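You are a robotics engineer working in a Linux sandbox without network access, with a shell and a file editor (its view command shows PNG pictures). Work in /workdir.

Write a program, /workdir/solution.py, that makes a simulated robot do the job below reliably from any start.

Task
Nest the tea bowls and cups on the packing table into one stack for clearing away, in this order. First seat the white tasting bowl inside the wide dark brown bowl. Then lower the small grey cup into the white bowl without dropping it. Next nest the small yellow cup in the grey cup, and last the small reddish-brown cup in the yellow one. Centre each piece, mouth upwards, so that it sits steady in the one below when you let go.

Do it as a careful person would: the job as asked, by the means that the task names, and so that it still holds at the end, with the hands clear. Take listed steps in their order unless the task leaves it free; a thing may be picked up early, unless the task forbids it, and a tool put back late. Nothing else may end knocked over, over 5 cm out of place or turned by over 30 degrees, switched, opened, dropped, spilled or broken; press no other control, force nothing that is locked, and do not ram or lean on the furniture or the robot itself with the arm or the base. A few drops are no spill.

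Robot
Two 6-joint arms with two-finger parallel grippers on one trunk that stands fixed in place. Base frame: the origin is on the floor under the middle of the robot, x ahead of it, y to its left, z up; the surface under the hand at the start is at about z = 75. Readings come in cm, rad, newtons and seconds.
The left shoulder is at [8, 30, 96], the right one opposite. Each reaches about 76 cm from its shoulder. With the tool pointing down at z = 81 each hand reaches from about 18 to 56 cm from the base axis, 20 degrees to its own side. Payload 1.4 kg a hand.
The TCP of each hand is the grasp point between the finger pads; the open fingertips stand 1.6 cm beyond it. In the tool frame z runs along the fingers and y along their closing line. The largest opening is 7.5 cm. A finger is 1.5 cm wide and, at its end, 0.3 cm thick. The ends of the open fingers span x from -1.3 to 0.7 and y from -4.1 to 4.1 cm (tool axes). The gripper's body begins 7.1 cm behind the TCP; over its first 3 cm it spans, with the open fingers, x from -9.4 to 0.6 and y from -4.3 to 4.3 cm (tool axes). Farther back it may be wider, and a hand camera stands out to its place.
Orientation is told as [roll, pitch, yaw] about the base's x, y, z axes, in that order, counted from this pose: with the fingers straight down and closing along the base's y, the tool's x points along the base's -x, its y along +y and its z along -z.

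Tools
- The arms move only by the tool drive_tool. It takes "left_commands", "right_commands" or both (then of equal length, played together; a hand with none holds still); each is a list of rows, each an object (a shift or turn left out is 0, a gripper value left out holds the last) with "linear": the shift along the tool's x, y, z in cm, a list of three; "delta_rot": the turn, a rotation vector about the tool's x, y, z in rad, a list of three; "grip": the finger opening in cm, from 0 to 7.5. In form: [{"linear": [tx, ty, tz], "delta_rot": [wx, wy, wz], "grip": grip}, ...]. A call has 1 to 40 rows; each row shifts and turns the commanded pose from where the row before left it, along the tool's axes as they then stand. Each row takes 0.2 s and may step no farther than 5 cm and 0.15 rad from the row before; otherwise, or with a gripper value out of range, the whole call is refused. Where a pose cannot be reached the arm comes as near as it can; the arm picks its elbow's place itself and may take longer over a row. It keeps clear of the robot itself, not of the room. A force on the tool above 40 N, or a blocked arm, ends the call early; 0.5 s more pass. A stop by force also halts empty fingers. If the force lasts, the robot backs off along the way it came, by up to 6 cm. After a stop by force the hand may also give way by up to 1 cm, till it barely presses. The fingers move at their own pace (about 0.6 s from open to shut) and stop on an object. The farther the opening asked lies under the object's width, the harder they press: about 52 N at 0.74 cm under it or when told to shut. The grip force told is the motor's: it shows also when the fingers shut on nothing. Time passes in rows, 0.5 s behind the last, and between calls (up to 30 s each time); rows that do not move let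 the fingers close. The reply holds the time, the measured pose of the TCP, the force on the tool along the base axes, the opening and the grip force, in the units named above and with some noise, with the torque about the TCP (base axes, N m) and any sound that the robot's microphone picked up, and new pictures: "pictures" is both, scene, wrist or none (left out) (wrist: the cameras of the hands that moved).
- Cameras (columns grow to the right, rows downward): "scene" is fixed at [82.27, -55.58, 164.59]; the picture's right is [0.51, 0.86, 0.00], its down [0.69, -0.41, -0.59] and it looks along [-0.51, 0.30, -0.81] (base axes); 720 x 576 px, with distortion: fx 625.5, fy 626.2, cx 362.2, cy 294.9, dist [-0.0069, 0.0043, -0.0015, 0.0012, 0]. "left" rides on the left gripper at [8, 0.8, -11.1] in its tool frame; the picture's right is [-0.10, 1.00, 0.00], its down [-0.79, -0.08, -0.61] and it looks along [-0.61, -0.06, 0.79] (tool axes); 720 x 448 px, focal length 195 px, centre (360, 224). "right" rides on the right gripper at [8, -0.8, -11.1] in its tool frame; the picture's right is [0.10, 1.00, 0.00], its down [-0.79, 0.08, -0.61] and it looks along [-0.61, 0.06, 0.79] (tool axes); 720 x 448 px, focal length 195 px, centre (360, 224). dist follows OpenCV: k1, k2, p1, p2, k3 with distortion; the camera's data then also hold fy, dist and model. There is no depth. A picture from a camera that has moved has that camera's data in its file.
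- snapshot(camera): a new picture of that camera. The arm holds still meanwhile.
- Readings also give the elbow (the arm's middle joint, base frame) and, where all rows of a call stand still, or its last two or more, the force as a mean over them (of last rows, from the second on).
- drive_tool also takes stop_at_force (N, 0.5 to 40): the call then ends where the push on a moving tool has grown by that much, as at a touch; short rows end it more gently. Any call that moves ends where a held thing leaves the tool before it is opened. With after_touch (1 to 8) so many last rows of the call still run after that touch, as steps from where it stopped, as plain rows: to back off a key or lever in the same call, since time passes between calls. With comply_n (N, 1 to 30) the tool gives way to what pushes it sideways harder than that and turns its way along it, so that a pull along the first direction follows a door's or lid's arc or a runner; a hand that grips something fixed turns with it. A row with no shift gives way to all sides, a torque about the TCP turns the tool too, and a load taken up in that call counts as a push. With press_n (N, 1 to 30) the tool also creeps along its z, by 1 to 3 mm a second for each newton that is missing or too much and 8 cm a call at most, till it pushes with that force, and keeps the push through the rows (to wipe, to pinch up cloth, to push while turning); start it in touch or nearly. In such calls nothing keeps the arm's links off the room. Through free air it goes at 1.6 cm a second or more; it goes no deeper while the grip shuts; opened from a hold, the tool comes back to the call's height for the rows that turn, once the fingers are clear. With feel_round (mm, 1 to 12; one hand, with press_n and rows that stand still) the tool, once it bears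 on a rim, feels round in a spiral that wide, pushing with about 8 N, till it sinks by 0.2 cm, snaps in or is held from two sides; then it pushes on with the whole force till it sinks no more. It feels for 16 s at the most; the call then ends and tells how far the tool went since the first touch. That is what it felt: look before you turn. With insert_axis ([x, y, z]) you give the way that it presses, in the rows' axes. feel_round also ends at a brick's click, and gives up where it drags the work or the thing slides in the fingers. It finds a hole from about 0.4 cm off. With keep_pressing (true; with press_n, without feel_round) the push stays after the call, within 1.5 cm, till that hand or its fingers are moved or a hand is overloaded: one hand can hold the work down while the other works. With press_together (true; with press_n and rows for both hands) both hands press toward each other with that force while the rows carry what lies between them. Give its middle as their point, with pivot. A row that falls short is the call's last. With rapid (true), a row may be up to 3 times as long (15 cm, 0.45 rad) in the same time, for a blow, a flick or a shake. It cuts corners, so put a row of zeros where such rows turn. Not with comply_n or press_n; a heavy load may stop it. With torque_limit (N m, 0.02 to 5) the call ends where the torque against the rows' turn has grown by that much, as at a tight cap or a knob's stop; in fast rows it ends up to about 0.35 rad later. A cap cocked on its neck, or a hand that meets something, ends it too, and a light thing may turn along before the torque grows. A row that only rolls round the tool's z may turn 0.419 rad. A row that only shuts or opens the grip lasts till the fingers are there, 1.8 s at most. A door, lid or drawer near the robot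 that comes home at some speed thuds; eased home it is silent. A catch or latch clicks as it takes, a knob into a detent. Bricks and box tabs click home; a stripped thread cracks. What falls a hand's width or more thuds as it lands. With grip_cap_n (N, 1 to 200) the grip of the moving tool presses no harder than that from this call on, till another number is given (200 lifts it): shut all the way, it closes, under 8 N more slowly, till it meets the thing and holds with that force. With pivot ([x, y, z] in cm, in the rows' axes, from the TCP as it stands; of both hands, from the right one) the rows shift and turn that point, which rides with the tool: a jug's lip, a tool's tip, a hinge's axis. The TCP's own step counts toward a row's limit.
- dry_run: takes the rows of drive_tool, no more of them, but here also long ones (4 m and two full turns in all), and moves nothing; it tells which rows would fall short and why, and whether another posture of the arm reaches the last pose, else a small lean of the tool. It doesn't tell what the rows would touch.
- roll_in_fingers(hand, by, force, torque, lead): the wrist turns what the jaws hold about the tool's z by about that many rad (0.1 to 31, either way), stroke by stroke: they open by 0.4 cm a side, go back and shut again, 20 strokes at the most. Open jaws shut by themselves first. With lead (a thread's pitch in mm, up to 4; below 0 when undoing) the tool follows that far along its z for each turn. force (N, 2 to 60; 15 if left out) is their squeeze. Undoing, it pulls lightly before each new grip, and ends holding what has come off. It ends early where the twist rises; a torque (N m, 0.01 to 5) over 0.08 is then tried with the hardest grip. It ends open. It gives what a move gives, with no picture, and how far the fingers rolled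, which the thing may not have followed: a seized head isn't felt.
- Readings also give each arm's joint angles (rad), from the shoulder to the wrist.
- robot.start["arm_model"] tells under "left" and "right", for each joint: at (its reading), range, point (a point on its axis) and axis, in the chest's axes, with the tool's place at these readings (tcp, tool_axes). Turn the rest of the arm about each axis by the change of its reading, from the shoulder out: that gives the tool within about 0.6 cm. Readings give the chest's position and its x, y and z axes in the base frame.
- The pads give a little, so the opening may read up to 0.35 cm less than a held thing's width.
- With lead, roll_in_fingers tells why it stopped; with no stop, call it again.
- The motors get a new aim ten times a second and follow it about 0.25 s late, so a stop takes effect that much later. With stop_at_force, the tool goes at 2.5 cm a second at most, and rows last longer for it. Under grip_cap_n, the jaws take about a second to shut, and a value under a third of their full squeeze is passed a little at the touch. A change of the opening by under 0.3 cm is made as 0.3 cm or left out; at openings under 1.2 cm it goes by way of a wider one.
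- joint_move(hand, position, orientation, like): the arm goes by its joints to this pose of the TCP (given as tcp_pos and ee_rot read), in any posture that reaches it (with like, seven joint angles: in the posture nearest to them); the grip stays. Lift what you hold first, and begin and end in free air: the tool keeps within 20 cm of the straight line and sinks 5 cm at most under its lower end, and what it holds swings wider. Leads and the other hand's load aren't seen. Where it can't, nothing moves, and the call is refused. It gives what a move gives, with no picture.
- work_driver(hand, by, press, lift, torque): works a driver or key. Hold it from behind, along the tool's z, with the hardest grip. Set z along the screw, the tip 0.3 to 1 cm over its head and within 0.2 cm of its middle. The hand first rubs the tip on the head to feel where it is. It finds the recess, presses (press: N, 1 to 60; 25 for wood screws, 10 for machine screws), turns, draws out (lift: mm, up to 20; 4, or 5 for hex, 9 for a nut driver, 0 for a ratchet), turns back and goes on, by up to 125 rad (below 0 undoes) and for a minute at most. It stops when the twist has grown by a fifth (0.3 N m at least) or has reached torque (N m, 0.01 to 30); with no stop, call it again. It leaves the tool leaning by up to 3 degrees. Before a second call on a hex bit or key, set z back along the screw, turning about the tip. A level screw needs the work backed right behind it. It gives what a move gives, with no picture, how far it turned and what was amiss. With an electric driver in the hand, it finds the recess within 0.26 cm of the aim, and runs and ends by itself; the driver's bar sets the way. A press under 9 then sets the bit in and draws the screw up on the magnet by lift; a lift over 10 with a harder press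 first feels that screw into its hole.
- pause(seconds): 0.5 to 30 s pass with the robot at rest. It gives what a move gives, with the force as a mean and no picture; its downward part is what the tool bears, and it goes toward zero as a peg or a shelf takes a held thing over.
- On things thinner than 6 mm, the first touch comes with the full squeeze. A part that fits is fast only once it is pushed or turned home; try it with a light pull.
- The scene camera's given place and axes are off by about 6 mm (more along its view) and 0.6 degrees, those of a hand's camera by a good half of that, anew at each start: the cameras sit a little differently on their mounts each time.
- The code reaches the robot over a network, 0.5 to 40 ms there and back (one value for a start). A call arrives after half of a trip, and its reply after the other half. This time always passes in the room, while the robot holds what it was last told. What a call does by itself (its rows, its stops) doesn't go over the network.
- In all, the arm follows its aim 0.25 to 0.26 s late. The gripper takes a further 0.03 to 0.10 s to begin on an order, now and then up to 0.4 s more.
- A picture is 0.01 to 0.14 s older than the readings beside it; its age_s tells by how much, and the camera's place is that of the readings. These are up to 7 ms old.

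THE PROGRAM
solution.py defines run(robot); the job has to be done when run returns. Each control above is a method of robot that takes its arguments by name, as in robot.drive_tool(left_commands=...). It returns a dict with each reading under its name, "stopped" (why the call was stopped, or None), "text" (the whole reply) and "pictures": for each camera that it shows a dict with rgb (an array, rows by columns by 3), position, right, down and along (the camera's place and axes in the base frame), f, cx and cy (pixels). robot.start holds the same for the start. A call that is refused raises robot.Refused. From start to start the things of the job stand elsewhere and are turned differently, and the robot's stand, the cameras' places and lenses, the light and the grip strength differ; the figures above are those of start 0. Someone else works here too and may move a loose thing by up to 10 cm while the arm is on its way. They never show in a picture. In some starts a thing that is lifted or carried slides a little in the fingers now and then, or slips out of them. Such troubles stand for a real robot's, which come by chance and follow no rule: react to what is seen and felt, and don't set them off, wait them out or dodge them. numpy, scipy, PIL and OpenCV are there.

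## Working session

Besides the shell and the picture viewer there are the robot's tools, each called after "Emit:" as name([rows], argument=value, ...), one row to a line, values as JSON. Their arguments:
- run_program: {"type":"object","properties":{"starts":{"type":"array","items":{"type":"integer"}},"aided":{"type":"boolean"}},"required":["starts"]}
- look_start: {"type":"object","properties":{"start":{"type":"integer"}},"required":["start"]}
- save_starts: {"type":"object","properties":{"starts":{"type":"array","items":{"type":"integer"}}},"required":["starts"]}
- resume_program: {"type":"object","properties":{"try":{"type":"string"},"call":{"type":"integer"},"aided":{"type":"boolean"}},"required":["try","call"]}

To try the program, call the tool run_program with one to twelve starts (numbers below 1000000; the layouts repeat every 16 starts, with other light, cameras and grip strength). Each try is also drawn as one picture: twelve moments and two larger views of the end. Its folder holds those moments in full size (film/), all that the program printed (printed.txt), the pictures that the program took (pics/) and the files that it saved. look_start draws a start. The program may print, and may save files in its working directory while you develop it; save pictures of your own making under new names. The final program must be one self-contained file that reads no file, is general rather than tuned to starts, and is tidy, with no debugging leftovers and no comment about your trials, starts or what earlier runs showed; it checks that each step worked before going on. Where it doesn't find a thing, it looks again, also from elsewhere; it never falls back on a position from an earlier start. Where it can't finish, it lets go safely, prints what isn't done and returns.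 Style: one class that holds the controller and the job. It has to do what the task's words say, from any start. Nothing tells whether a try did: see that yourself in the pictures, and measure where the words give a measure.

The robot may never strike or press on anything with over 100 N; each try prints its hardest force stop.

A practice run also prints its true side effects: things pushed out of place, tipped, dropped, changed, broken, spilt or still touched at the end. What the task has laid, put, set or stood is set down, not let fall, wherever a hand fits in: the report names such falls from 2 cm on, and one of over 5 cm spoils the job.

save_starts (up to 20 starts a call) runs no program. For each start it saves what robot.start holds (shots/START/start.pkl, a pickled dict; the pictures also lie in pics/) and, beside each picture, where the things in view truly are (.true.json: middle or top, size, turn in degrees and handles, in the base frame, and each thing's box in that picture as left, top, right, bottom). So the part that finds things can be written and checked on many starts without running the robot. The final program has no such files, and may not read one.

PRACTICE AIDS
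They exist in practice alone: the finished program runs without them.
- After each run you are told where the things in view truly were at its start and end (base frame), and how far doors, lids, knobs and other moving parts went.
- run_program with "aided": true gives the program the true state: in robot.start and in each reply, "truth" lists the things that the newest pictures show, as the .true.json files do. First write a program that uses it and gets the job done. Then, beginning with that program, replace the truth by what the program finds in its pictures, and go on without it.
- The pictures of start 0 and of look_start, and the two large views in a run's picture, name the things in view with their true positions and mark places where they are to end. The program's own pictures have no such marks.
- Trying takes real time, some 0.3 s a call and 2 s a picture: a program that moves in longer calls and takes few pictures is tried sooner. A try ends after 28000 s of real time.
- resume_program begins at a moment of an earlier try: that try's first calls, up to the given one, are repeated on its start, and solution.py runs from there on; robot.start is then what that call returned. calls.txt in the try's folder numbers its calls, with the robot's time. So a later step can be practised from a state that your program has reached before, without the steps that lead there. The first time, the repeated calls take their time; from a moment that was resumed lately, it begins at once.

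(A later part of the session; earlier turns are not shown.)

View /workdir/tmp/s.png

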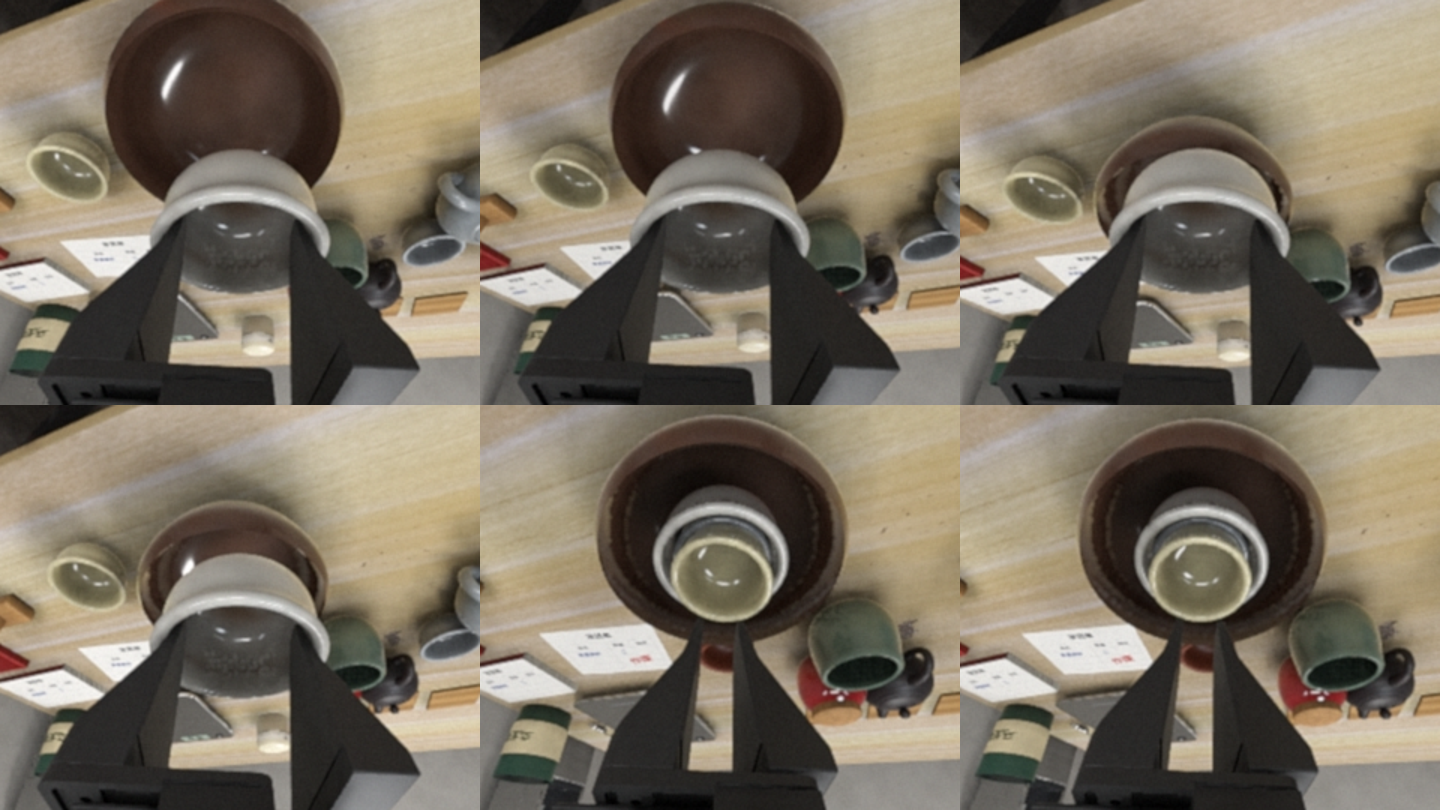

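Emit:
run_program(starts=[32000,32003,32013,32015,47012,47016,58203,58220,70014,81237,90918,123457], aided=false)

```text
start 32000: the program ran to its end; ended at 195 s after 97 calls; force stops 0; side effects: none; picture: runs/021_start32000/film.png
truly, at the start (base frame, cm): tasting bowl middle [38.2, -11.9, 77.3], turned 15.0 degrees; slop bowl middle [42.4, -41.3, 78.1], turned -4.0 degrees; tea cup middle [58.8, -20.6, 76.7], turned 90.0 degrees; tea cup middle [45.8, -53.9, 76.7], turned -80.0 degrees; tea cup middle [55.1, -41.9, 76.7], turned -103.0 degrees; display turntable plug middle [37.0, 49.0, 85.0], turned 90.0 degrees; display turntable cord middle [40.6, 44.8, 76.6]; turntable plate middle [53.5, 37.0, 79.0], turned to -0.0 degrees (shut 0.0, open 360.0); tea cloth middle [41.9, 11.4, 75.1], its own corners [[48.0, -0.8, 75.1], [51.4, 20.6, 75.1], [36.4, 23.2, 75.1], [33.0, 1.8, 75.2]], 100% lying open; display turntable middle [54.8, 37.0, 76.7], turned 90.0 degrees; teapot lid middle [52.5, -17.0, 81.0], turned 122.0 degrees; teapot middle [51.9, -17.7, 77.8], turned 52.0 degrees; tea jar middle [56.7, -31.3, 78.3], turned 90.0 degrees; turntable key middle [63.0, 37.0, 77.5], slid to -0.0 (shut 0.0, open 0.2); cork stopper middle [64.1, -33.3, 81.6], turned 90.0 degrees; teapot lid middle [60.2, -10.9, 81.2], turned 162.0 degrees
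truly, at the end (base frame, cm): tasting bowl middle [42.6, -41.4, 77.9], turned -33.0 degrees; slop bowl middle [42.4, -41.3, 78.1], turned -4.0 degrees; tea cup middle [42.7, -41.4, 77.8], turned 62.0 degrees; tea cup middle [42.7, -41.4, 79.8], turned -66.0 degrees; tea cup middle [42.6, -41.4, 81.8], turned -105.0 degrees; display turntable plug middle [37.0, 49.0, 85.0], turned 90.0 degrees; teapot lid middle [52.5, -17.0, 81.0], turned 122.0 degrees; display turntable cord middle [40.6, 44.8, 76.6]; tea jar middle [56.7, -31.3, 78.3], turned 90.0 degrees; teapot middle [51.9, -17.7, 77.8], turned 51.0 degrees; turntable plate middle [53.5, 37.0, 79.0], turned to -0.0 degrees (shut 0.0, open 360.0); tea cloth middle [41.9, 11.4, 75.1], its own corners [[48.0, -0.8, 75.1], [51.4, 20.6, 75.1], [36.4, 23.2, 75.1], [33.0, 1.8, 75.2]], 100% lying open; cork stopper middle [64.1, -33.3, 81.6], turned 90.0 degrees; display turntable middle [54.8, 37.0, 76.7], turned 90.0 degrees; tea caddy middle [64.1, -33.3, 78.2], turned 90.0 degrees; clay teapot lid middle [66.9, -26.2, 80.7], turned 90.0 degrees
truly, parts that move: turntable plate turns from 0 (shut) to 360 (open) degrees: -0 at the start, -0 to -0 on the way, -0 at the end; turntable key slides from 0 (shut) to 2 (open) mm: -0 at the start, -0 to -0 on the way, -0 at the end; ink pad lid turns from 0 (shut) to 180 (open) degrees: 180 at the start, 180 to 180 on the way, 180 at the end; dial turns from 0 (shut) to 355 (open) degrees: 0 at the start, 0 to 0 on the way, 0 at the end
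The white bowl is 0.1 cm off centre, +0.0 cm above its seat and tilted by 0 degrees.
The grey cup is 0.3 cm off centre, -0.2 cm above its seat and tilted by 0 degrees.
The yellow cup is 0.2 cm off centre, +0.1 cm above its seat and tilted by 5 degrees.
The reddish-brown cup is 0.2 cm off centre, +0.2 cm above its seat and tilted by 1 degrees.
The stack is complete.

start 32003: the program ran to its end; ended at 200 s after 100 calls; force stops 0; side effects: none; picture: runs/021_start32003/film.png
truly, at the start (base frame, cm): tasting bowl middle [39.0, -15.0, 77.3], turned 90.0 degrees; slop bowl middle [39.0, -39.3, 78.1], turned 172.0 degrees; tea cup middle [58.8, -20.6, 76.7], turned 90.0 degrees; tea cup middle [39.3, -55.1, 76.7], turned -149.0 degrees; tea cup middle [54.5, -42.5, 76.7], turned 85.0 degrees; display turntable plug middle [37.0, 49.0, 85.0], turned 90.0 degrees; display turntable cord middle [40.6, 44.8, 76.6]; turntable plate middle [53.5, 37.0, 79.0], turned to -0.0 degrees (shut 0.0, open 360.0); tea cloth middle [41.9, 11.4, 75.1], its own corners [[48.0, -0.8, 75.1], [51.4, 20.6, 75.1], [36.4, 23.2, 75.1], [33.0, 1.8, 75.2]], 100% lying open; display turntable middle [54.8, 37.0, 76.7], turned 90.0 degrees; teapot lid middle [52.5, -17.0, 81.0], turned 122.0 degrees; teapot middle [51.9, -17.7, 77.8], turned 52.0 degrees; tea jar middle [56.7, -31.3, 78.3], turned 90.0 degrees; turntable key middle [63.0, 37.0, 77.5], slid to -0.0 (shut 0.0, open 0.2); worn gift box lid middle [60.7, 5.3, 82.0], turned 92.0 degrees; cork stopper middle [64.1, -33.3, 81.6], turned 90.0 degrees
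truly, at the end (base frame, cm): tasting bowl middle [39.0, -39.2, 77.9], turned 52.0 degrees; slop bowl middle [39.0, -39.3, 78.1], turned 172.0 degrees; tea cup middle [38.9, -39.1, 77.8], turned 63.0 degrees; tea cup middle [39.0, -39.1, 79.8], turned -127.0 degrees; tea cup middle [38.9, -39.1, 81.7], turned 83.0 degrees; display turntable plug middle [37.0, 49.0, 85.0], turned 90.0 degrees; teapot lid middle [52.5, -17.0, 81.0], turned 122.0 degrees; display turntable cord middle [40.6, 44.8, 76.6]; tea jar middle [56.7, -31.3, 78.3], turned 90.0 degrees; teapot middle [51.9, -17.7, 77.8], turned 52.0 degrees; turntable plate middle [53.5, 37.0, 79.0], turned to -0.0 degrees (shut 0.0, open 360.0); tea cloth middle [41.9, 11.4, 75.1], its own corners [[48.0, -0.8, 75.1], [51.4, 20.6, 75.1], [36.4, 23.2, 75.1], [33.0, 1.8, 75.2]], 100% lying open; display turntable middle [54.8, 37.0, 76.7], turned 90.0 degrees; cork stopper middle [64.1, -33.3, 81.6], turned 90.0 degrees; tea caddy middle [64.1, -33.3, 78.2], turned 90.0 degrees; clay teapot lid middle [66.9, -26.2, 80.7], turned 90.0 degrees
truly, parts that move: turntable plate turns from 0 (shut) to 360 (open) degrees: -0 at the start, -0 to -0 on the way, -0 at the end; turntable key slides from 0 (shut) to 2 (open) mm: -0 at the start, -0 to -0 on the way, -0 at the end; ink pad lid turns from 0 (shut) to 180 (open) degrees: 180 at the start, 180 to 180 on the way, 180 at the end; dial turns from 0 (shut) to 355 (open) degrees: 0 at the start, 0 to 0 on the way, 0 at the end
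The white bowl is 0.1 cm off centre, -0.1 cm above its seat and tilted by 1 degrees.
The grey cup is 0.1 cm off centre, -0.1 cm above its seat and tilted by 2 degrees.
The yellow cup is 0.0 cm off centre, +0.1 cm above its seat and tilted by 3 degrees.
The reddish-brown cup is 0.2 cm off centre, +0.1 cm above its seat and tilted by 2 degrees.
The stack is complete.

start 32013: the program ran to its end; ended at 214 s after 108 calls; force stops 0; side effects: none; picture: runs/021_start32013/film.png
truly, at the start (base frame, cm): tasting bowl middle [38.9, -9.6, 77.3], turned 80.0 degrees; slop bowl middle [39.1, -36.1, 78.1], turned 159.0 degrees; tea cup middle [58.8, -20.6, 76.7], turned 90.0 degrees; tea cup middle [38.6, -51.4, 76.7], turned 5.0 degrees; tea cup middle [55.9, -44.7, 76.7], turned -158.0 degrees; display turntable plug middle [37.0, 49.0, 85.0], turned 90.0 degrees; display turntable cord middle [40.6, 44.8, 76.6]; turntable plate middle [53.5, 37.0, 79.0], turned to -0.0 degrees (shut 0.0, open 360.0); tea cloth middle [41.9, 11.4, 75.1], its own corners [[48.0, -0.8, 75.1], [51.4, 20.6, 75.1], [36.4, 23.2, 75.1], [33.0, 1.8, 75.2]], 100% lying open; display turntable middle [54.8, 37.0, 76.7], turned 90.0 degrees; teapot lid middle [52.5, -17.0, 81.0], turned 122.0 degrees; teapot middle [51.9, -17.7, 77.8], turned 52.0 degrees; tea jar middle [56.7, -31.3, 78.3], turned 90.0 degrees; worn gift box lid middle [60.7, 5.3, 82.0], turned 92.0 degrees; rubber stamp middle [42.0, -65.0, 78.9], turned 90.0 degrees; kettle base plug middle [37.0, 71.0, 85.0], turned 90.0 degrees
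truly, at the end (base frame, cm): tasting bowl middle [45.5, -38.6, 77.9], turned 33.0 degrees; slop bowl middle [45.5, -38.7, 78.1], turned 160.0 degrees; tea cup middle [45.6, -38.7, 77.8], turned 66.0 degrees; tea cup middle [45.7, -38.7, 79.8], turned 26.0 degrees; tea cup middle [45.6, -38.7, 81.7], turned -155.0 degrees; display turntable plug middle [37.0, 49.0, 85.0], turned 90.0 degrees; teapot lid middle [52.5, -17.0, 81.0], turned 122.0 degrees; display turntable cord middle [40.6, 44.8, 76.6]; tea jar middle [56.7, -31.3, 78.3], turned 90.0 degrees; teapot middle [51.9, -17.7, 77.8], turned 51.0 degrees; turntable plate middle [53.5, 37.0, 79.0], turned to -0.0 degrees (shut 0.0, open 360.0); tea cloth middle [41.9, 11.4, 75.1], its own corners [[48.0, -0.8, 75.1], [51.4, 20.6, 75.1], [36.4, 23.2, 75.1], [33.0, 1.8, 75.2]], 100% lying open; cork stopper middle [64.1, -33.3, 81.6], turned 90.0 degrees; display turntable middle [54.8, 37.0, 76.7], turned 90.0 degrees; tea caddy middle [64.1, -33.3, 78.2], turned 90.0 degrees; clay teapot lid middle [66.9, -26.2, 80.7], turned 90.0 degrees
truly, parts that move: turntable plate turns from 0 (shut) to 360 (open) degrees: -0 at the start, -0 to -0 on the way, -0 at the end; ink pad lid turns from 0 (shut) to 180 (open) degrees: 180 at the start, 180 to 180 on the way, 180 at the end; dial turns from 0 (shut) to 355 (open) degrees: 0 at the start, 0 to 0 on the way, 0 at the end
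The white bowl is 0.2 cm off centre, +0.0 cm above its seat and tilted by 1 degrees.
The grey cup is 0.3 cm off centre, -0.2 cm above its seat and tilted by 1 degrees.
The yellow cup is 0.0 cm off centre, +0.2 cm above its seat and tilted by 2 degrees.
The reddish-brown cup is 0.2 cm off centre, +0.1 cm above its seat and tilted by 1 degrees.
The stack is complete.

start 32015: the program ran to its end; ended at 208 s after 101 calls; force stops 0; side effects: none; picture: runs/021_start32015/film.png
truly, at the start (base frame, cm): tasting bowl middle [39.0, -15.0, 77.3], turned 90.0 degrees; slop bowl middle [41.9, -34.7, 78.1], turned 92.0 degrees; tea cup middle [58.8, -20.6, 76.7], turned 90.0 degrees; tea cup middle [42.1, -50.3, 76.7], turned 109.0 degrees; tea cup middle [56.9, -42.9, 76.7], turned 125.0 degrees; display turntable plug middle [37.0, 49.0, 85.0], turned 90.0 degrees; display turntable cord middle [40.6, 44.7, 76.6]; turntable plate middle [53.5, 37.0, 79.0], turned to -0.0 degrees (shut 0.0, open 360.0); tea cloth middle [41.9, 11.3, 75.1], its own corners [[48.0, -0.9, 75.1], [51.4, 20.6, 75.1], [36.4, 23.2, 75.1], [33.0, 1.8, 75.2]], 100% lying open; teapot lid middle [52.5, -17.0, 81.0], turned 122.0 degrees; display turntable middle [54.8, 37.0, 76.7], turned 90.0 degrees; tea jar middle [56.7, -31.3, 78.3], turned 90.0 degrees; teapot middle [51.9, -17.7, 77.8], turned 52.0 degrees; cork stopper middle [64.1, -33.3, 81.6], turned 90.0 degrees; tea caddy middle [64.1, -33.3, 78.2], turned 90.0 degrees; rubber stamp middle [42.0, -65.0, 78.9], turned 90.0 degrees
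truly, at the end (base frame, cm): tasting bowl middle [42.1, -34.7, 77.9], turned 69.0 degrees; slop bowl middle [41.9, -34.7, 78.1], turned 92.0 degrees; tea cup middle [42.0, -34.6, 77.8], turned 72.0 degrees; tea cup middle [42.0, -34.6, 79.7], turned 132.0 degrees; tea cup middle [42.0, -34.6, 81.6], turned 132.0 degrees; display turntable plug middle [37.0, 49.0, 85.0], turned 90.0 degrees; teapot lid middle [52.5, -17.0, 81.0], turned 122.0 degrees; display turntable cord middle [40.6, 44.7, 76.6]; tea jar middle [56.7, -31.3, 78.3], turned 90.0 degrees; teapot middle [51.9, -17.7, 77.8], turned 52.0 degrees; turntable plate middle [53.5, 37.0, 79.0], turned to -0.0 degrees (shut 0.0, open 360.0); tea cloth middle [41.9, 11.3, 75.1], its own corners [[48.0, -0.9, 75.1], [51.4, 20.6, 75.1], [36.4, 23.2, 75.1], [33.0, 1.8, 75.2]], 100% lying open; cork stopper middle [64.1, -33.3, 81.6], turned 90.0 degrees; display turntable middle [54.8, 37.0, 76.7], turned 90.0 degrees; tea caddy middle [64.1, -33.3, 78.2], turned 90.0 degrees; clay teapot lid middle [66.9, -26.3, 80.7], turned 90.0 degrees
truly, parts that move: turntable plate turns from 0 (shut) to 360 (open) degrees: -0 at the start, -0 to -0 on the way, -0 at the end; ink pad lid turns from 0 (shut) to 180 (open) degrees: 180 at the start, 180 to 180 on the way, 180 at the end; dial turns from 0 (shut) to 355 (open) degrees: 0 at the start, 0 to 0 on the way, 0 at the end
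The white bowl is 0.1 cm off centre, -0.0 cm above its seat and tilted by 0 degrees.
The grey cup is 0.1 cm off centre, -0.1 cm above its seat and tilted by 1 degrees.
The yellow cup is 0.0 cm off centre, -0.1 cm above its seat and tilted by 3 degrees.
The reddish-brown cup is 0.1 cm off centre, +0.1 cm above its seat and tilted by 1 degrees.
The stack is complete.

start 47012: the program ran to its end; ended at 253 s after 126 calls; force stops 0; side effects: none; picture: runs/021_start47012/film.png
truly, at the start (base frame, cm): tasting bowl middle [38.2, -14.4, 77.3], turned 26.0 degrees; slop bowl middle [39.0, -38.8, 78.1], turned -3.0 degrees; tea cup middle [58.8, -25.6, 76.7], turned 90.0 degrees; tea cup middle [39.7, -55.8, 76.7], turned 152.0 degrees; tea cup middle [55.5, -49.5, 76.7], turned -55.0 degrees; display turntable plug middle [37.0, 44.0, 85.0], turned 90.0 degrees; display turntable cord middle [40.6, 39.8, 76.6]; turntable plate middle [53.5, 32.0, 79.0], turned to -0.0 degrees (shut 0.0, open 360.0); display turntable middle [54.8, 32.0, 76.7], turned 90.0 degrees; teapot lid middle [52.5, -22.0, 81.0], turned 122.0 degrees; teapot middle [51.9, -22.7, 77.8], turned 52.0 degrees; tea cloth middle [41.9, 6.4, 75.1], its own corners [[48.0, -5.8, 75.1], [51.4, 15.6, 75.1], [36.4, 18.2, 75.1], [33.0, -3.2, 75.2]], 100% lying open; tea jar middle [56.7, -36.3, 78.3], turned 90.0 degrees; turntable key middle [63.0, 32.0, 77.5], slid to -0.0 (shut 0.0, open 0.2); kettle base plug middle [37.0, 66.0, 85.0], turned 90.0 degrees; cork stopper middle [64.1, -38.3, 81.6], turned 90.0 degrees
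truly, at the end (base frame, cm): tasting bowl middle [40.0, -38.6, 77.9], turned 9.0 degrees; slop bowl middle [39.0, -38.8, 78.1], turned -3.0 degrees; tea cup middle [40.2, -38.5, 77.8], turned 64.0 degrees; tea cup middle [40.1, -38.5, 79.8], turned 177.0 degrees; tea cup middle [40.2, -38.5, 81.8], turned -48.0 degrees; display turntable plug middle [37.0, 44.0, 85.0], turned 90.0 degrees; teapot lid middle [52.5, -22.0, 81.0], turned 122.0 degrees; display turntable cord middle [40.6, 39.8, 76.6]; teapot middle [51.9, -22.7, 77.8], turned 51.0 degrees; tea jar middle [56.7, -36.3, 78.3], turned 90.0 degrees; turntable plate middle [53.5, 32.0, 79.0], turned to -0.0 degrees (shut 0.0, open 360.0); display turntable middle [54.8, 32.0, 76.7], turned 90.0 degrees; cork stopper middle [64.1, -38.3, 81.6], turned 90.0 degrees; teapot lid middle [60.2, -15.9, 81.2], turned 162.0 degrees; tea cloth middle [41.9, 6.4, 75.1], its own corners [[48.0, -5.8, 75.1], [51.4, 15.6, 75.1], [36.4, 18.2, 75.1], [33.0, -3.2, 75.2]], 100% lying open; teapot middle [59.2, -16.0, 77.9], turned 3.0 degrees
truly, parts that move: turntable plate turns from 0 (shut) to 360 (open) degrees: -0 at the start, -0 to -0 on the way, -0 at the end; turntable key slides from 0 (shut) to 2 (open) mm: -0 at the start, -0 to -0 on the way, -0 at the end; ink pad lid turns from 0 (shut) to 180 (open) degrees: 180 at the start, 180 to 180 on the way, 180 at the end; dial turns from 0 (shut) to 355 (open) degrees: 0 at the start, 0 to 0 on the way, 0 at the end
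The white bowl is 0.2 cm off centre, -0.1 cm above its seat and tilted by 1 degrees.
The grey cup is 0.9 cm off centre, -0.1 cm above its seat and tilted by 1 degrees.
The grey cup is 0.1 cm off centre, -0.1 cm above its seat and tilted by 2 degrees.
The yellow cup is 0.0 cm off centre, +0.1 cm above its seat and tilted by 3 degrees.
The reddish-brown cup is 0.1 cm off centre, +0.2 cm above its seat and tilted by 1 degrees.
The stack is complete.

start 47016: the program ran to its end; ended at 200 s after 95 calls; force stops 0; side effects: none; picture: runs/021_start47016/film.png
truly, at the start (base frame, cm): tasting bowl middle [43.4, -6.6, 77.3], turned 170.0 degrees; slop bowl middle [47.7, -37.1, 78.1], turned -87.0 degrees; tea cup middle [63.8, -20.6, 76.7], turned 90.0 degrees; tea cup middle [43.8, -50.5, 76.7], turned -140.0 degrees; tea cup middle [61.3, -44.9, 76.7], turned -176.0 degrees; display turntable plug middle [42.0, 49.0, 85.0], turned 90.0 degrees; display turntable cord middle [45.6, 44.8, 76.6]; tea cloth middle [46.9, 11.4, 75.1], its own corners [[53.0, -0.8, 75.1], [56.4, 20.6, 75.1], [41.4, 23.2, 75.1], [38.0, 1.8, 75.2]], 100% lying open; turntable plate middle [58.5, 37.0, 79.0], turned to -0.0 degrees (shut 0.0, open 360.0); display turntable middle [59.8, 37.0, 76.7], turned 90.0 degrees; teapot lid middle [57.5, -17.0, 81.0], turned 122.0 degrees; tea jar middle [61.7, -31.3, 78.3], turned 90.0 degrees; teapot middle [56.9, -17.7, 77.8], turned 52.0 degrees; rubber stamp middle [47.0, -65.0, 78.9], turned 90.0 degrees; turntable key middle [68.0, 37.0, 77.5], slid to -0.0 (shut 0.0, open 0.2)
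truly, at the end (base frame, cm): tasting bowl middle [47.9, -36.8, 77.9], turned 128.0 degrees; slop bowl middle [47.7, -37.1, 78.1], turned -87.0 degrees; tea cup middle [48.1, -36.8, 77.8], turned 72.0 degrees; tea cup middle [48.0, -36.8, 79.8], turned -121.0 degrees; tea cup middle [48.1, -36.7, 81.9], turned -171.0 degrees; display turntable plug middle [42.0, 49.0, 85.0], turned 90.0 degrees; display turntable cord middle [45.6, 44.8, 76.6]; teapot lid middle [57.5, -17.0, 81.0], turned 122.0 degrees; tea jar middle [61.7, -31.3, 78.3], turned 90.0 degrees; teapot middle [56.9, -17.7, 77.8], turned 51.0 degrees; tea cloth middle [46.9, 11.4, 75.1], its own corners [[53.0, -0.8, 75.1], [56.4, 20.6, 75.1], [41.4, 23.2, 75.1], [38.0, 1.8, 75.2]], 100% lying open; turntable plate middle [58.5, 37.0, 79.0], turned to -0.0 degrees (shut 0.0, open 360.0); display turntable middle [59.8, 37.0, 76.7], turned 90.0 degrees; cork stopper middle [69.1, -33.3, 81.6], turned 90.0 degrees; tea caddy middle [69.1, -33.3, 78.2], turned 90.0 degrees; rubber stamp middle [47.0, -65.0, 78.9], turned 90.0 degrees
truly, parts that move: turntable plate turns from 0 (shut) to 360 (open) degrees: -0 at the start, -0 to -0 on the way, -0 at the end; turntable key slides from 0 (shut) to 2 (open) mm: -0 at the start, -0 to -0 on the way, -0 at the end; ink pad lid turns from 0 (shut) to 180 (open) degrees: 180 at the start, 180 to 180 on the way, 180 at the end; dial turns from 0 (shut) to 355 (open) degrees: 0 at the start, 0 to 0 on the way, 0 at the end
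The white bowl is 0.3 cm off centre, -0.0 cm above its seat and tilted by 0 degrees.
The grey cup is 0.1 cm off centre, -0.1 cm above its seat and tilted by 1 degrees.
The yellow cup is 0.1 cm off centre, +0.0 cm above its seat and tilted by 2 degrees.
The reddish-brown cup is 0.2 cm off centre, +0.3 cm above its seat and tilted by 2 degrees.
The stack is complete.

start 58203: the program ran to its end; ended at 131 s after 67 calls; force stops 0; side effects: none; picture: runs/021_start58203/film.png
truly, at the start (base frame, cm): tasting bowl middle [38.0, -7.1, 77.3], turned 113.0 degrees; slop bowl middle [40.1, -38.3, 78.1], turned 75.0 degrees; tea cup middle [58.8, -20.6, 76.7], turned 90.0 degrees; tea cup middle [46.4, -55.3, 76.7], turned -58.0 degrees; tea cup middle [55.2, -40.8, 76.7], turned -157.0 degrees; display turntable plug middle [37.0, 49.0, 85.0], turned 90.0 degrees; display turntable cord middle [40.6, 44.8, 76.6]; turntable plate middle [53.5, 37.0, 79.0], turned to -0.0 degrees (shut 0.0, open 360.0); tea cloth middle [41.9, 11.4, 75.1], its own corners [[48.0, -0.8, 75.1], [51.4, 20.6, 75.1], [36.4, 23.2, 75.1], [33.0, 1.8, 75.2]], 100% lying open; display turntable middle [54.8, 37.0, 76.7], turned 90.0 degrees; teapot lid middle [52.5, -17.0, 81.0], turned 122.0 degrees; teapot middle [51.9, -17.7, 77.8], turned 52.0 degrees; turntable key middle [63.0, 37.0, 77.5], slid to -0.0 (shut 0.0, open 0.2); tea jar middle [56.7, -31.3, 78.3], turned 90.0 degrees; worn gift box lid middle [60.7, 5.3, 82.0], turned 92.0 degrees; rubber stamp middle [42.0, -65.0, 78.9], turned 90.0 degrees
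truly, at the end (base frame, cm): tasting bowl middle [40.3, -38.2, 77.9], turned 62.0 degrees; slop bowl middle [40.1, -38.3, 78.1], turned 75.0 degrees; tea cup middle [65.6, -17.5, 76.7], turned 89.0 degrees; tea cup middle [46.4, -55.3, 76.7], turned -58.0 degrees; tea cup middle [55.2, -40.8, 76.7], turned -157.0 degrees; display turntable plug middle [37.0, 49.0, 85.0], turned 90.0 degrees; teapot lid middle [52.5, -17.0, 81.0], turned 122.0 degrees; display turntable cord middle [40.6, 44.8, 76.6]; tea jar middle [56.7, -31.3, 78.3], turned 90.0 degrees; teapot middle [51.9, -17.7, 77.8], turned 52.0 degrees; turntable plate middle [53.5, 37.0, 79.0], turned to -0.0 degrees (shut 0.0, open 360.0); tea cloth middle [41.9, 11.4, 75.1], its own corners [[48.0, -0.8, 75.1], [51.4, 20.6, 75.1], [36.4, 23.2, 75.1], [33.0, 1.8, 75.2]], 100% lying open; cork stopper middle [64.1, -33.3, 81.6], turned 90.0 degrees; display turntable middle [54.8, 37.0, 76.7], turned 90.0 degrees; tea caddy middle [64.1, -33.3, 78.2], turned 90.0 degrees; teapot lid middle [60.2, -10.9, 81.2], turned 162.0 degrees
truly, parts that move: turntable plate turns from 0 (shut) to 360 (open) degrees: -0 at the start, -0 to -0 on the way, -0 at the end; turntable key slides from 0 (shut) to 2 (open) mm: -0 at the start, -0 to -0 on the way, -0 at the end
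The white bowl is 0.1 cm off centre, +0.1 cm above its seat and tilted by 0 degrees.
Stopped: the hand does not get above the grey cup. Not nested: grey cup, yellow cup, reddish-brown cup.

start 58220: the program ran to its end; ended at 200 s after 97 calls; force stops 0; side effects: none; picture: runs/021_start58220/film.png
truly, at the start (base frame, cm): tasting bowl middle [39.2, -13.9, 77.3], turned 95.0 degrees; slop bowl middle [38.6, -42.5, 78.1], turned 159.0 degrees; tea cup middle [58.8, -25.6, 76.7], turned 90.0 degrees; tea cup middle [40.1, -56.4, 76.7], turned -2.0 degrees; tea cup middle [55.9, -48.1, 76.7], turned 68.0 degrees; display turntable plug middle [37.0, 44.0, 85.0], turned 90.0 degrees; display turntable cord middle [40.6, 39.7, 76.6]; turntable plate middle [53.5, 32.0, 79.0], turned to -0.0 degrees (shut 0.0, open 360.0); display turntable middle [54.8, 32.0, 76.7], turned 90.0 degrees; tea jar middle [56.7, -36.3, 78.3], turned 90.0 degrees; tea cloth middle [41.9, 6.3, 75.1], its own corners [[48.0, -5.9, 75.1], [51.4, 15.6, 75.1], [36.4, 18.2, 75.1], [33.0, -3.2, 75.2]], 100% lying open; teapot lid middle [52.5, -22.0, 81.0], turned 122.0 degrees; teapot middle [51.9, -22.7, 77.8], turned 52.0 degrees; rubber stamp middle [42.0, -70.0, 78.9], turned 90.0 degrees; cork stopper middle [64.1, -38.3, 81.6], turned 90.0 degrees; kettle base plug middle [37.0, 66.0, 85.0], turned 90.0 degrees
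truly, at the end (base frame, cm): tasting bowl middle [38.7, -42.3, 77.9], turned 47.0 degrees; slop bowl middle [38.6, -42.5, 78.1], turned 158.0 degrees; tea cup middle [38.7, -42.2, 77.8], turned 64.0 degrees; tea cup middle [38.7, -42.2, 79.8], turned 14.0 degrees; tea cup middle [38.7, -42.3, 81.8], turned 66.0 degrees; display turntable plug middle [37.0, 44.0, 85.0], turned 90.0 degrees; teapot lid middle [52.5, -22.0, 81.0], turned 122.0 degrees; teapot middle [51.9, -22.7, 77.8], turned 51.0 degrees; tea jar middle [56.7, -36.3, 78.3], turned 90.0 degrees; turntable plate middle [53.5, 32.0, 79.0], turned to -0.0 degrees (shut 0.0, open 360.0); display turntable middle [54.8, 32.0, 76.7], turned 90.0 degrees; cork stopper middle [64.1, -38.3, 81.6], turned 90.0 degrees; teapot lid middle [60.2, -16.0, 81.2], turned 162.0 degrees; teapot middle [59.2, -16.0, 77.9], turned 2.0 degrees; tea caddy middle [64.1, -38.3, 78.2], turned 90.0 degrees; tea cloth middle [41.9, 6.3, 75.1], its own corners [[48.0, -5.9, 75.1], [51.4, 15.6, 75.1], [36.4, 18.2, 75.1], [33.0, -3.2, 75.2]], 100% lying open
truly, parts that move: turntable plate turns from 0 (shut) to 360 (open) degrees: -0 at the start, -0 to -0 on the way, -0 at the end; ink pad lid turns from 0 (shut) to 180 (open) degrees: 180 at the start, 180 to 180 on the way, 180 at the end; dial turns from 0 (shut) to 355 (open) degrees: 0 at the start, 0 to 0 on the way, 0 at the end
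The white bowl is 0.2 cm off centre, +0.0 cm above its seat and tilted by 0 degrees.
The grey cup is 0.2 cm off centre, -0.2 cm above its seat and tilted by 1 degrees.
The yellow cup is 0.1 cm off centre, +0.1 cm above its seat and tilted by 2 degrees.
The reddish-brown cup is 0.2 cm off centre, +0.2 cm above its seat and tilted by 2 degrees.
The stack is complete.

start 70014: the program ran to its end; ended at 212 s after 107 calls; force stops 0; side effects: none; picture: runs/021_start70014/film.png
truly, at the start (base frame, cm): tasting bowl middle [38.6, -24.3, 77.3], turned -96.0 degrees; slop bowl middle [44.2, -41.3, 78.1], turned -3.0 degrees; tea cup middle [58.8, -20.6, 76.7], turned 90.0 degrees; tea cup middle [38.3, -54.3, 76.7], turned -82.0 degrees; tea cup middle [56.6, -43.7, 76.7], turned 12.0 degrees; display turntable plug middle [37.0, 49.0, 85.0], turned 90.0 degrees; display turntable cord middle [40.6, 44.8, 76.6]; turntable plate middle [53.5, 37.0, 79.0], turned to -0.0 degrees (shut 0.0, open 360.0); tea cloth middle [41.9, 11.4, 75.1], its own corners [[48.0, -0.8, 75.1], [51.4, 20.6, 75.1], [36.4, 23.2, 75.1], [33.0, 1.8, 75.2]], 100% lying open; display turntable middle [54.8, 37.0, 76.7], turned 90.0 degrees; teapot lid middle [52.5, -17.0, 81.0], turned 122.0 degrees; teapot middle [51.9, -17.7, 77.8], turned 52.0 degrees; tea jar middle [56.7, -31.3, 78.3], turned 90.0 degrees; cork stopper middle [64.1, -33.3, 81.6], turned 90.0 degrees; worn gift box lid middle [60.7, 5.3, 82.0], turned 92.0 degrees; teapot lid middle [60.2, -10.9, 81.2], turned 162.0 degrees
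truly, at the end (base frame, cm): tasting bowl middle [44.3, -41.3, 77.9], turned -133.0 degrees; slop bowl middle [44.2, -41.3, 78.1], turned -3.0 degrees; tea cup middle [44.3, -41.5, 77.8], turned 65.0 degrees; tea cup middle [44.3, -41.5, 79.8], turned -62.0 degrees; tea cup middle [44.3, -41.5, 81.8], turned 9.0 degrees; display turntable plug middle [37.0, 49.0, 85.0], turned 90.0 degrees; teapot lid middle [52.4, -17.0, 81.0], turned 121.0 degrees; display turntable cord middle [40.6, 44.8, 76.6]; tea jar middle [56.7, -31.3, 78.3], turned 90.0 degrees; teapot middle [51.8, -17.7, 77.8], turned 51.0 degrees; turntable plate middle [53.5, 37.0, 79.0], turned to -0.0 degrees (shut 0.0, open 360.0); tea cloth middle [41.9, 11.4, 75.1], its own corners [[48.0, -0.8, 75.1], [51.4, 20.6, 75.1], [36.4, 23.2, 75.1], [33.0, 1.8, 75.2]], 100% lying open; cork stopper middle [64.1, -33.3, 81.6], turned 90.0 degrees; display turntable middle [54.8, 37.0, 76.7], turned 90.0 degrees; tea caddy middle [64.1, -33.3, 78.2], turned 90.0 degrees; clay teapot lid middle [66.9, -26.2, 80.7], turned 90.0 degrees
truly, parts that move: turntable plate turns from 0 (shut) to 360 (open) degrees: -0 at the start, -0 to -0 on the way, -0 at the end; ink pad lid turns from 0 (shut) to 180 (open) degrees: 180 at the start, 180 to 180 on the way, 180 at the end; dial turns from 0 (shut) to 355 (open) degrees: 0 at the start, 0 to 0 on the way, 0 at the end
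The white bowl is 0.0 cm off centre, -0.1 cm above its seat and tilted by 0 degrees.
The grey cup is 0.3 cm off centre, -0.2 cm above its seat and tilted by 2 degrees.
The yellow cup is 0.1 cm off centre, +0.1 cm above its seat and tilted by 2 degrees.
The reddish-brown cup is 0.1 cm off centre, +0.2 cm above its seat and tilted by 1 degrees.
The stack is complete.

start 81237: the program ran to its end; ended at 195 s after 94 calls; force stops 0; side effects: none; picture: runs/021_start81237/film.png
truly, at the start (base frame, cm): tasting bowl middle [38.0, -17.4, 77.3], turned 177.0 degrees; slop bowl middle [40.1, -34.2, 78.1], turned -178.0 degrees; tea cup middle [58.8, -20.6, 76.7], turned 90.0 degrees; tea cup middle [40.4, -51.3, 76.7], turned -65.0 degrees; tea cup middle [52.7, -45.7, 76.7], turned -159.0 degrees; display turntable plug middle [37.0, 49.0, 85.0], turned 90.0 degrees; display turntable cord middle [40.6, 44.8, 76.6]; turntable plate middle [53.5, 37.0, 79.0], turned to -0.0 degrees (shut 0.0, open 360.0); teapot lid middle [52.5, -17.0, 81.0], turned 122.0 degrees; tea cloth middle [41.9, 11.4, 75.1], its own corners [[48.0, -0.8, 75.1], [51.4, 20.6, 75.1], [36.4, 23.2, 75.1], [33.0, 1.8, 75.2]], 100% lying open; display turntable middle [54.8, 37.0, 76.7], turned 90.0 degrees; teapot middle [51.9, -17.7, 77.8], turned 52.0 degrees; tea jar middle [56.7, -31.3, 78.3], turned 90.0 degrees; cork stopper middle [64.1, -33.3, 81.6], turned 90.0 degrees; tea caddy middle [64.1, -33.3, 78.2], turned 90.0 degrees; teapot lid middle [60.2, -10.9, 81.2], turned 162.0 degrees
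truly, at the end (base frame, cm): tasting bowl middle [40.0, -34.1, 77.9], turned 154.0 degrees; slop bowl middle [40.1, -34.2, 78.1], turned -178.0 degrees; tea cup middle [39.9, -34.1, 77.8], turned 73.0 degrees; tea cup middle [39.9, -34.1, 79.8], turned -38.0 degrees; tea cup middle [39.9, -34.1, 81.8], turned -147.0 degrees; display turntable plug middle [37.0, 49.0, 85.0], turned 90.0 degrees; display turntable cord middle [40.6, 44.8, 76.6]; teapot lid middle [52.5, -17.0, 81.0], turned 122.0 degrees; tea jar middle [56.7, -31.3, 78.3], turned 90.0 degrees; teapot middle [51.9, -17.7, 77.8], turned 52.0 degrees; turntable plate middle [53.5, 37.0, 79.0], turned to -0.0 degrees (shut 0.0, open 360.0); tea cloth middle [41.9, 11.4, 75.1], its own corners [[48.0, -0.8, 75.1], [51.4, 20.6, 75.1], [36.4, 23.2, 75.1], [33.0, 1.8, 75.2]], 100% lying open; display turntable middle [54.8, 37.0, 76.7], turned 90.0 degrees; cork stopper middle [64.1, -33.3, 81.6], turned 90.0 degrees; tea caddy middle [64.1, -33.3, 78.2], turned 90.0 degrees; clay teapot lid middle [66.9, -26.2, 80.7], turned 90.0 degrees
truly, parts that move: turntable plate turns from 0 (shut) to 360 (open) degrees: -0 at the start, -0 to -0 on the way, -0 at the end; ink pad lid turns from 0 (shut) to 180 (open) degrees: 180 at the start, 180 to 180 on the way, 180 at the end
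The white bowl is 0.1 cm off centre, -0.1 cm above its seat and tilted by 0 degrees.
The grey cup is 0.1 cm off centre, -0.1 cm above its seat and tilted by 2 degrees.
The yellow cup is 0.0 cm off centre, +0.1 cm above its seat and tilted by 3 degrees.
The reddish-brown cup is 0.1 cm off centre, +0.2 cm above its seat and tilted by 2 degrees.
The stack is complete.

start 90918: the program ran to its end; ended at 201 s after 96 calls; force stops 0; side effects: none; picture: runs/021_start90918/film.png
truly, at the start (base frame, cm): tasting bowl middle [38.0, -14.4, 77.3], turned 76.0 degrees; slop bowl middle [38.9, -40.9, 78.1], turned 85.0 degrees; tea cup middle [58.8, -20.6, 76.7], turned 90.0 degrees; tea cup middle [44.3, -54.7, 76.7], turned 107.0 degrees; tea cup middle [56.4, -43.7, 76.7], turned -139.0 degrees; display turntable plug middle [37.0, 49.0, 85.0], turned 90.0 degrees; display turntable cord middle [40.6, 44.7, 76.6]; turntable plate middle [53.5, 37.0, 79.0], turned to -0.0 degrees (shut 0.0, open 360.0); tea cloth middle [41.9, 11.3, 75.1], its own corners [[48.0, -0.9, 75.1], [51.4, 20.6, 75.1], [36.4, 23.2, 75.1], [33.0, 1.8, 75.2]], 100% lying open; display turntable middle [54.8, 37.0, 76.7], turned 90.0 degrees; teapot lid middle [52.5, -17.0, 81.0], turned 122.0 degrees; tea jar middle [56.7, -31.3, 78.3], turned 90.0 degrees; teapot middle [51.9, -17.7, 77.8], turned 52.0 degrees; cork stopper middle [64.1, -33.3, 81.6], turned 90.0 degrees; tea caddy middle [64.1, -33.3, 78.2], turned 90.0 degrees; rubber stamp middle [42.0, -65.0, 78.9], turned 90.0 degrees
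truly, at the end (base frame, cm): tasting bowl middle [39.0, -40.9, 77.9], turned 31.0 degrees; slop bowl middle [38.9, -40.9, 78.1], turned 84.0 degrees; tea cup middle [39.0, -40.7, 77.8], turned 64.0 degrees; tea cup middle [39.0, -40.7, 79.8], turned 117.0 degrees; tea cup middle [39.0, -40.6, 81.8], turned -142.0 degrees; display turntable plug middle [37.0, 49.0, 85.0], turned 90.0 degrees; teapot lid middle [52.5, -17.0, 81.0], turned 122.0 degrees; display turntable cord middle [40.6, 44.7, 76.6]; tea jar middle [56.7, -31.3, 78.3], turned 90.0 degrees; teapot middle [51.9, -17.7, 77.8], turned 51.0 degrees; turntable plate middle [53.5, 37.0, 79.0], turned to -0.0 degrees (shut 0.0, open 360.0); tea cloth middle [41.9, 11.3, 75.1], its own corners [[48.0, -0.9, 75.1], [51.4, 20.6, 75.1], [36.4, 23.2, 75.1], [33.0, 1.8, 75.2]], 100% lying open; cork stopper middle [64.1, -33.3, 81.6], turned 90.0 degrees; display turntable middle [54.8, 37.0, 76.7], turned 90.0 degrees; tea caddy middle [64.1, -33.3, 78.2], turned 90.0 degrees; clay teapot lid middle [66.9, -26.3, 80.7], turned 90.0 degrees
truly, parts that move: turntable plate turns from 0 (shut) to 360 (open) degrees: -0 at the start, -0 to -0 on the way, -0 at the end; ink pad lid turns from 0 (shut) to 180 (open) degrees: 180 at the start, 180 to 180 on the way, 180 at the end; dial turns from 0 (shut) to 355 (open) degrees: 0 at the start, 0 to 0 on the way, 0 at the end
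The white bowl is 0.1 cm off centre, +0.0 cm above its seat and tilted by 0 degrees.
The grey cup is 0.1 cm off centre, -0.2 cm above its seat and tilted by 1 degrees.
The yellow cup is 0.0 cm off centre, -0.0 cm above its seat and tilted by 2 degrees.
The reddish-brown cup is 0.2 cm off centre, +0.2 cm above its seat and tilted by 1 degrees.
The stack is complete.

start 123457: the program ran to its end; ended at 197 s after 97 calls; force stops 0; side effects: none; picture: runs/021_start123457/film.png
truly, at the start (base frame, cm): tasting bowl middle [38.4, -18.1, 77.3], turned -172.0 degrees; slop bowl middle [41.3, -37.4, 78.1], turned -178.0 degrees; tea cup middle [58.8, -20.6, 76.7], turned 90.0 degrees; tea cup middle [42.6, -50.4, 76.7], turned -175.0 degrees; tea cup middle [55.8, -46.8, 76.7], turned -178.0 degrees; display turntable plug middle [37.0, 49.0, 85.0], turned 90.0 degrees; display turntable cord middle [40.6, 44.8, 76.6]; turntable plate middle [53.5, 37.0, 79.0], turned to -0.0 degrees (shut 0.0, open 360.0); tea cloth middle [41.9, 11.4, 75.1], its own corners [[48.0, -0.8, 75.1], [51.4, 20.6, 75.1], [36.4, 23.2, 75.1], [33.0, 1.8, 75.2]], 100% lying open; teapot lid middle [52.5, -17.0, 81.0], turned 122.0 degrees; display turntable middle [54.8, 37.0, 76.7], turned 90.0 degrees; teapot middle [51.9, -17.7, 77.8], turned 52.0 degrees; tea jar middle [56.7, -31.3, 78.3], turned 90.0 degrees; cork stopper middle [64.1, -33.3, 81.6], turned 90.0 degrees; tea caddy middle [64.1, -33.3, 78.2], turned 90.0 degrees; teapot lid middle [60.2, -10.9, 81.2], turned 162.0 degrees
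truly, at the end (base frame, cm): tasting bowl middle [41.4, -37.4, 77.9], turned 153.0 degrees; slop bowl middle [41.3, -37.4, 78.1], turned -178.0 degrees; tea cup middle [41.6, -37.4, 77.8], turned 63.0 degrees; tea cup middle [41.7, -37.4, 79.9], turned -160.0 degrees; tea cup middle [41.5, -37.4, 81.9], turned -172.0 degrees; display turntable plug middle [37.0, 49.0, 85.0], turned 90.0 degrees; teapot lid middle [52.5, -17.0, 81.0], turned 122.0 degrees; display turntable cord middle [40.6, 44.8, 76.6]; tea jar middle [56.7, -31.3, 78.3], turned 90.0 degrees; teapot middle [51.9, -17.7, 77.8], turned 51.0 degrees; turntable plate middle [53.5, 37.0, 79.0], turned to -0.0 degrees (shut 0.0, open 360.0); tea cloth middle [41.9, 11.4, 75.1], its own corners [[48.0, -0.8, 75.1], [51.4, 20.6, 75.1], [36.4, 23.2, 75.1], [33.0, 1.8, 75.2]], 100% lying open; cork stopper middle [64.1, -33.3, 81.6], turned 90.0 degrees; display turntable middle [54.8, 37.0, 76.7], turned 90.0 degrees; tea caddy middle [64.1, -33.3, 78.2], turned 90.0 degrees; clay teapot lid middle [66.9, -26.2, 80.7], turned 90.0 degrees
truly, parts that move: turntable plate turns from 0 (shut) to 360 (open) degrees: -0 at the start, -0 to -0 on the way, -0 at the end; ink pad lid turns from 0 (shut) to 180 (open) degrees: 180 at the start, 180 to 180 on the way, 180 at the end; dial turns from 0 (shut) to 355 (open) degrees: 0 at the start, 0 to 0 on the way, 0 at the end
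The white bowl is 0.1 cm off centre, +0.1 cm above its seat and tilted by 1 degrees.
The grey cup is 0.3 cm off centre, -0.2 cm above its seat and tilted by 1 degrees.
The yellow cup is 0.1 cm off centre, +0.2 cm above its seat and tilted by 6 degrees.
The reddish-brown cup is 0.3 cm off centre, +0.2 cm above its seat and tilted by 1 degrees.
The stack is complete.
```

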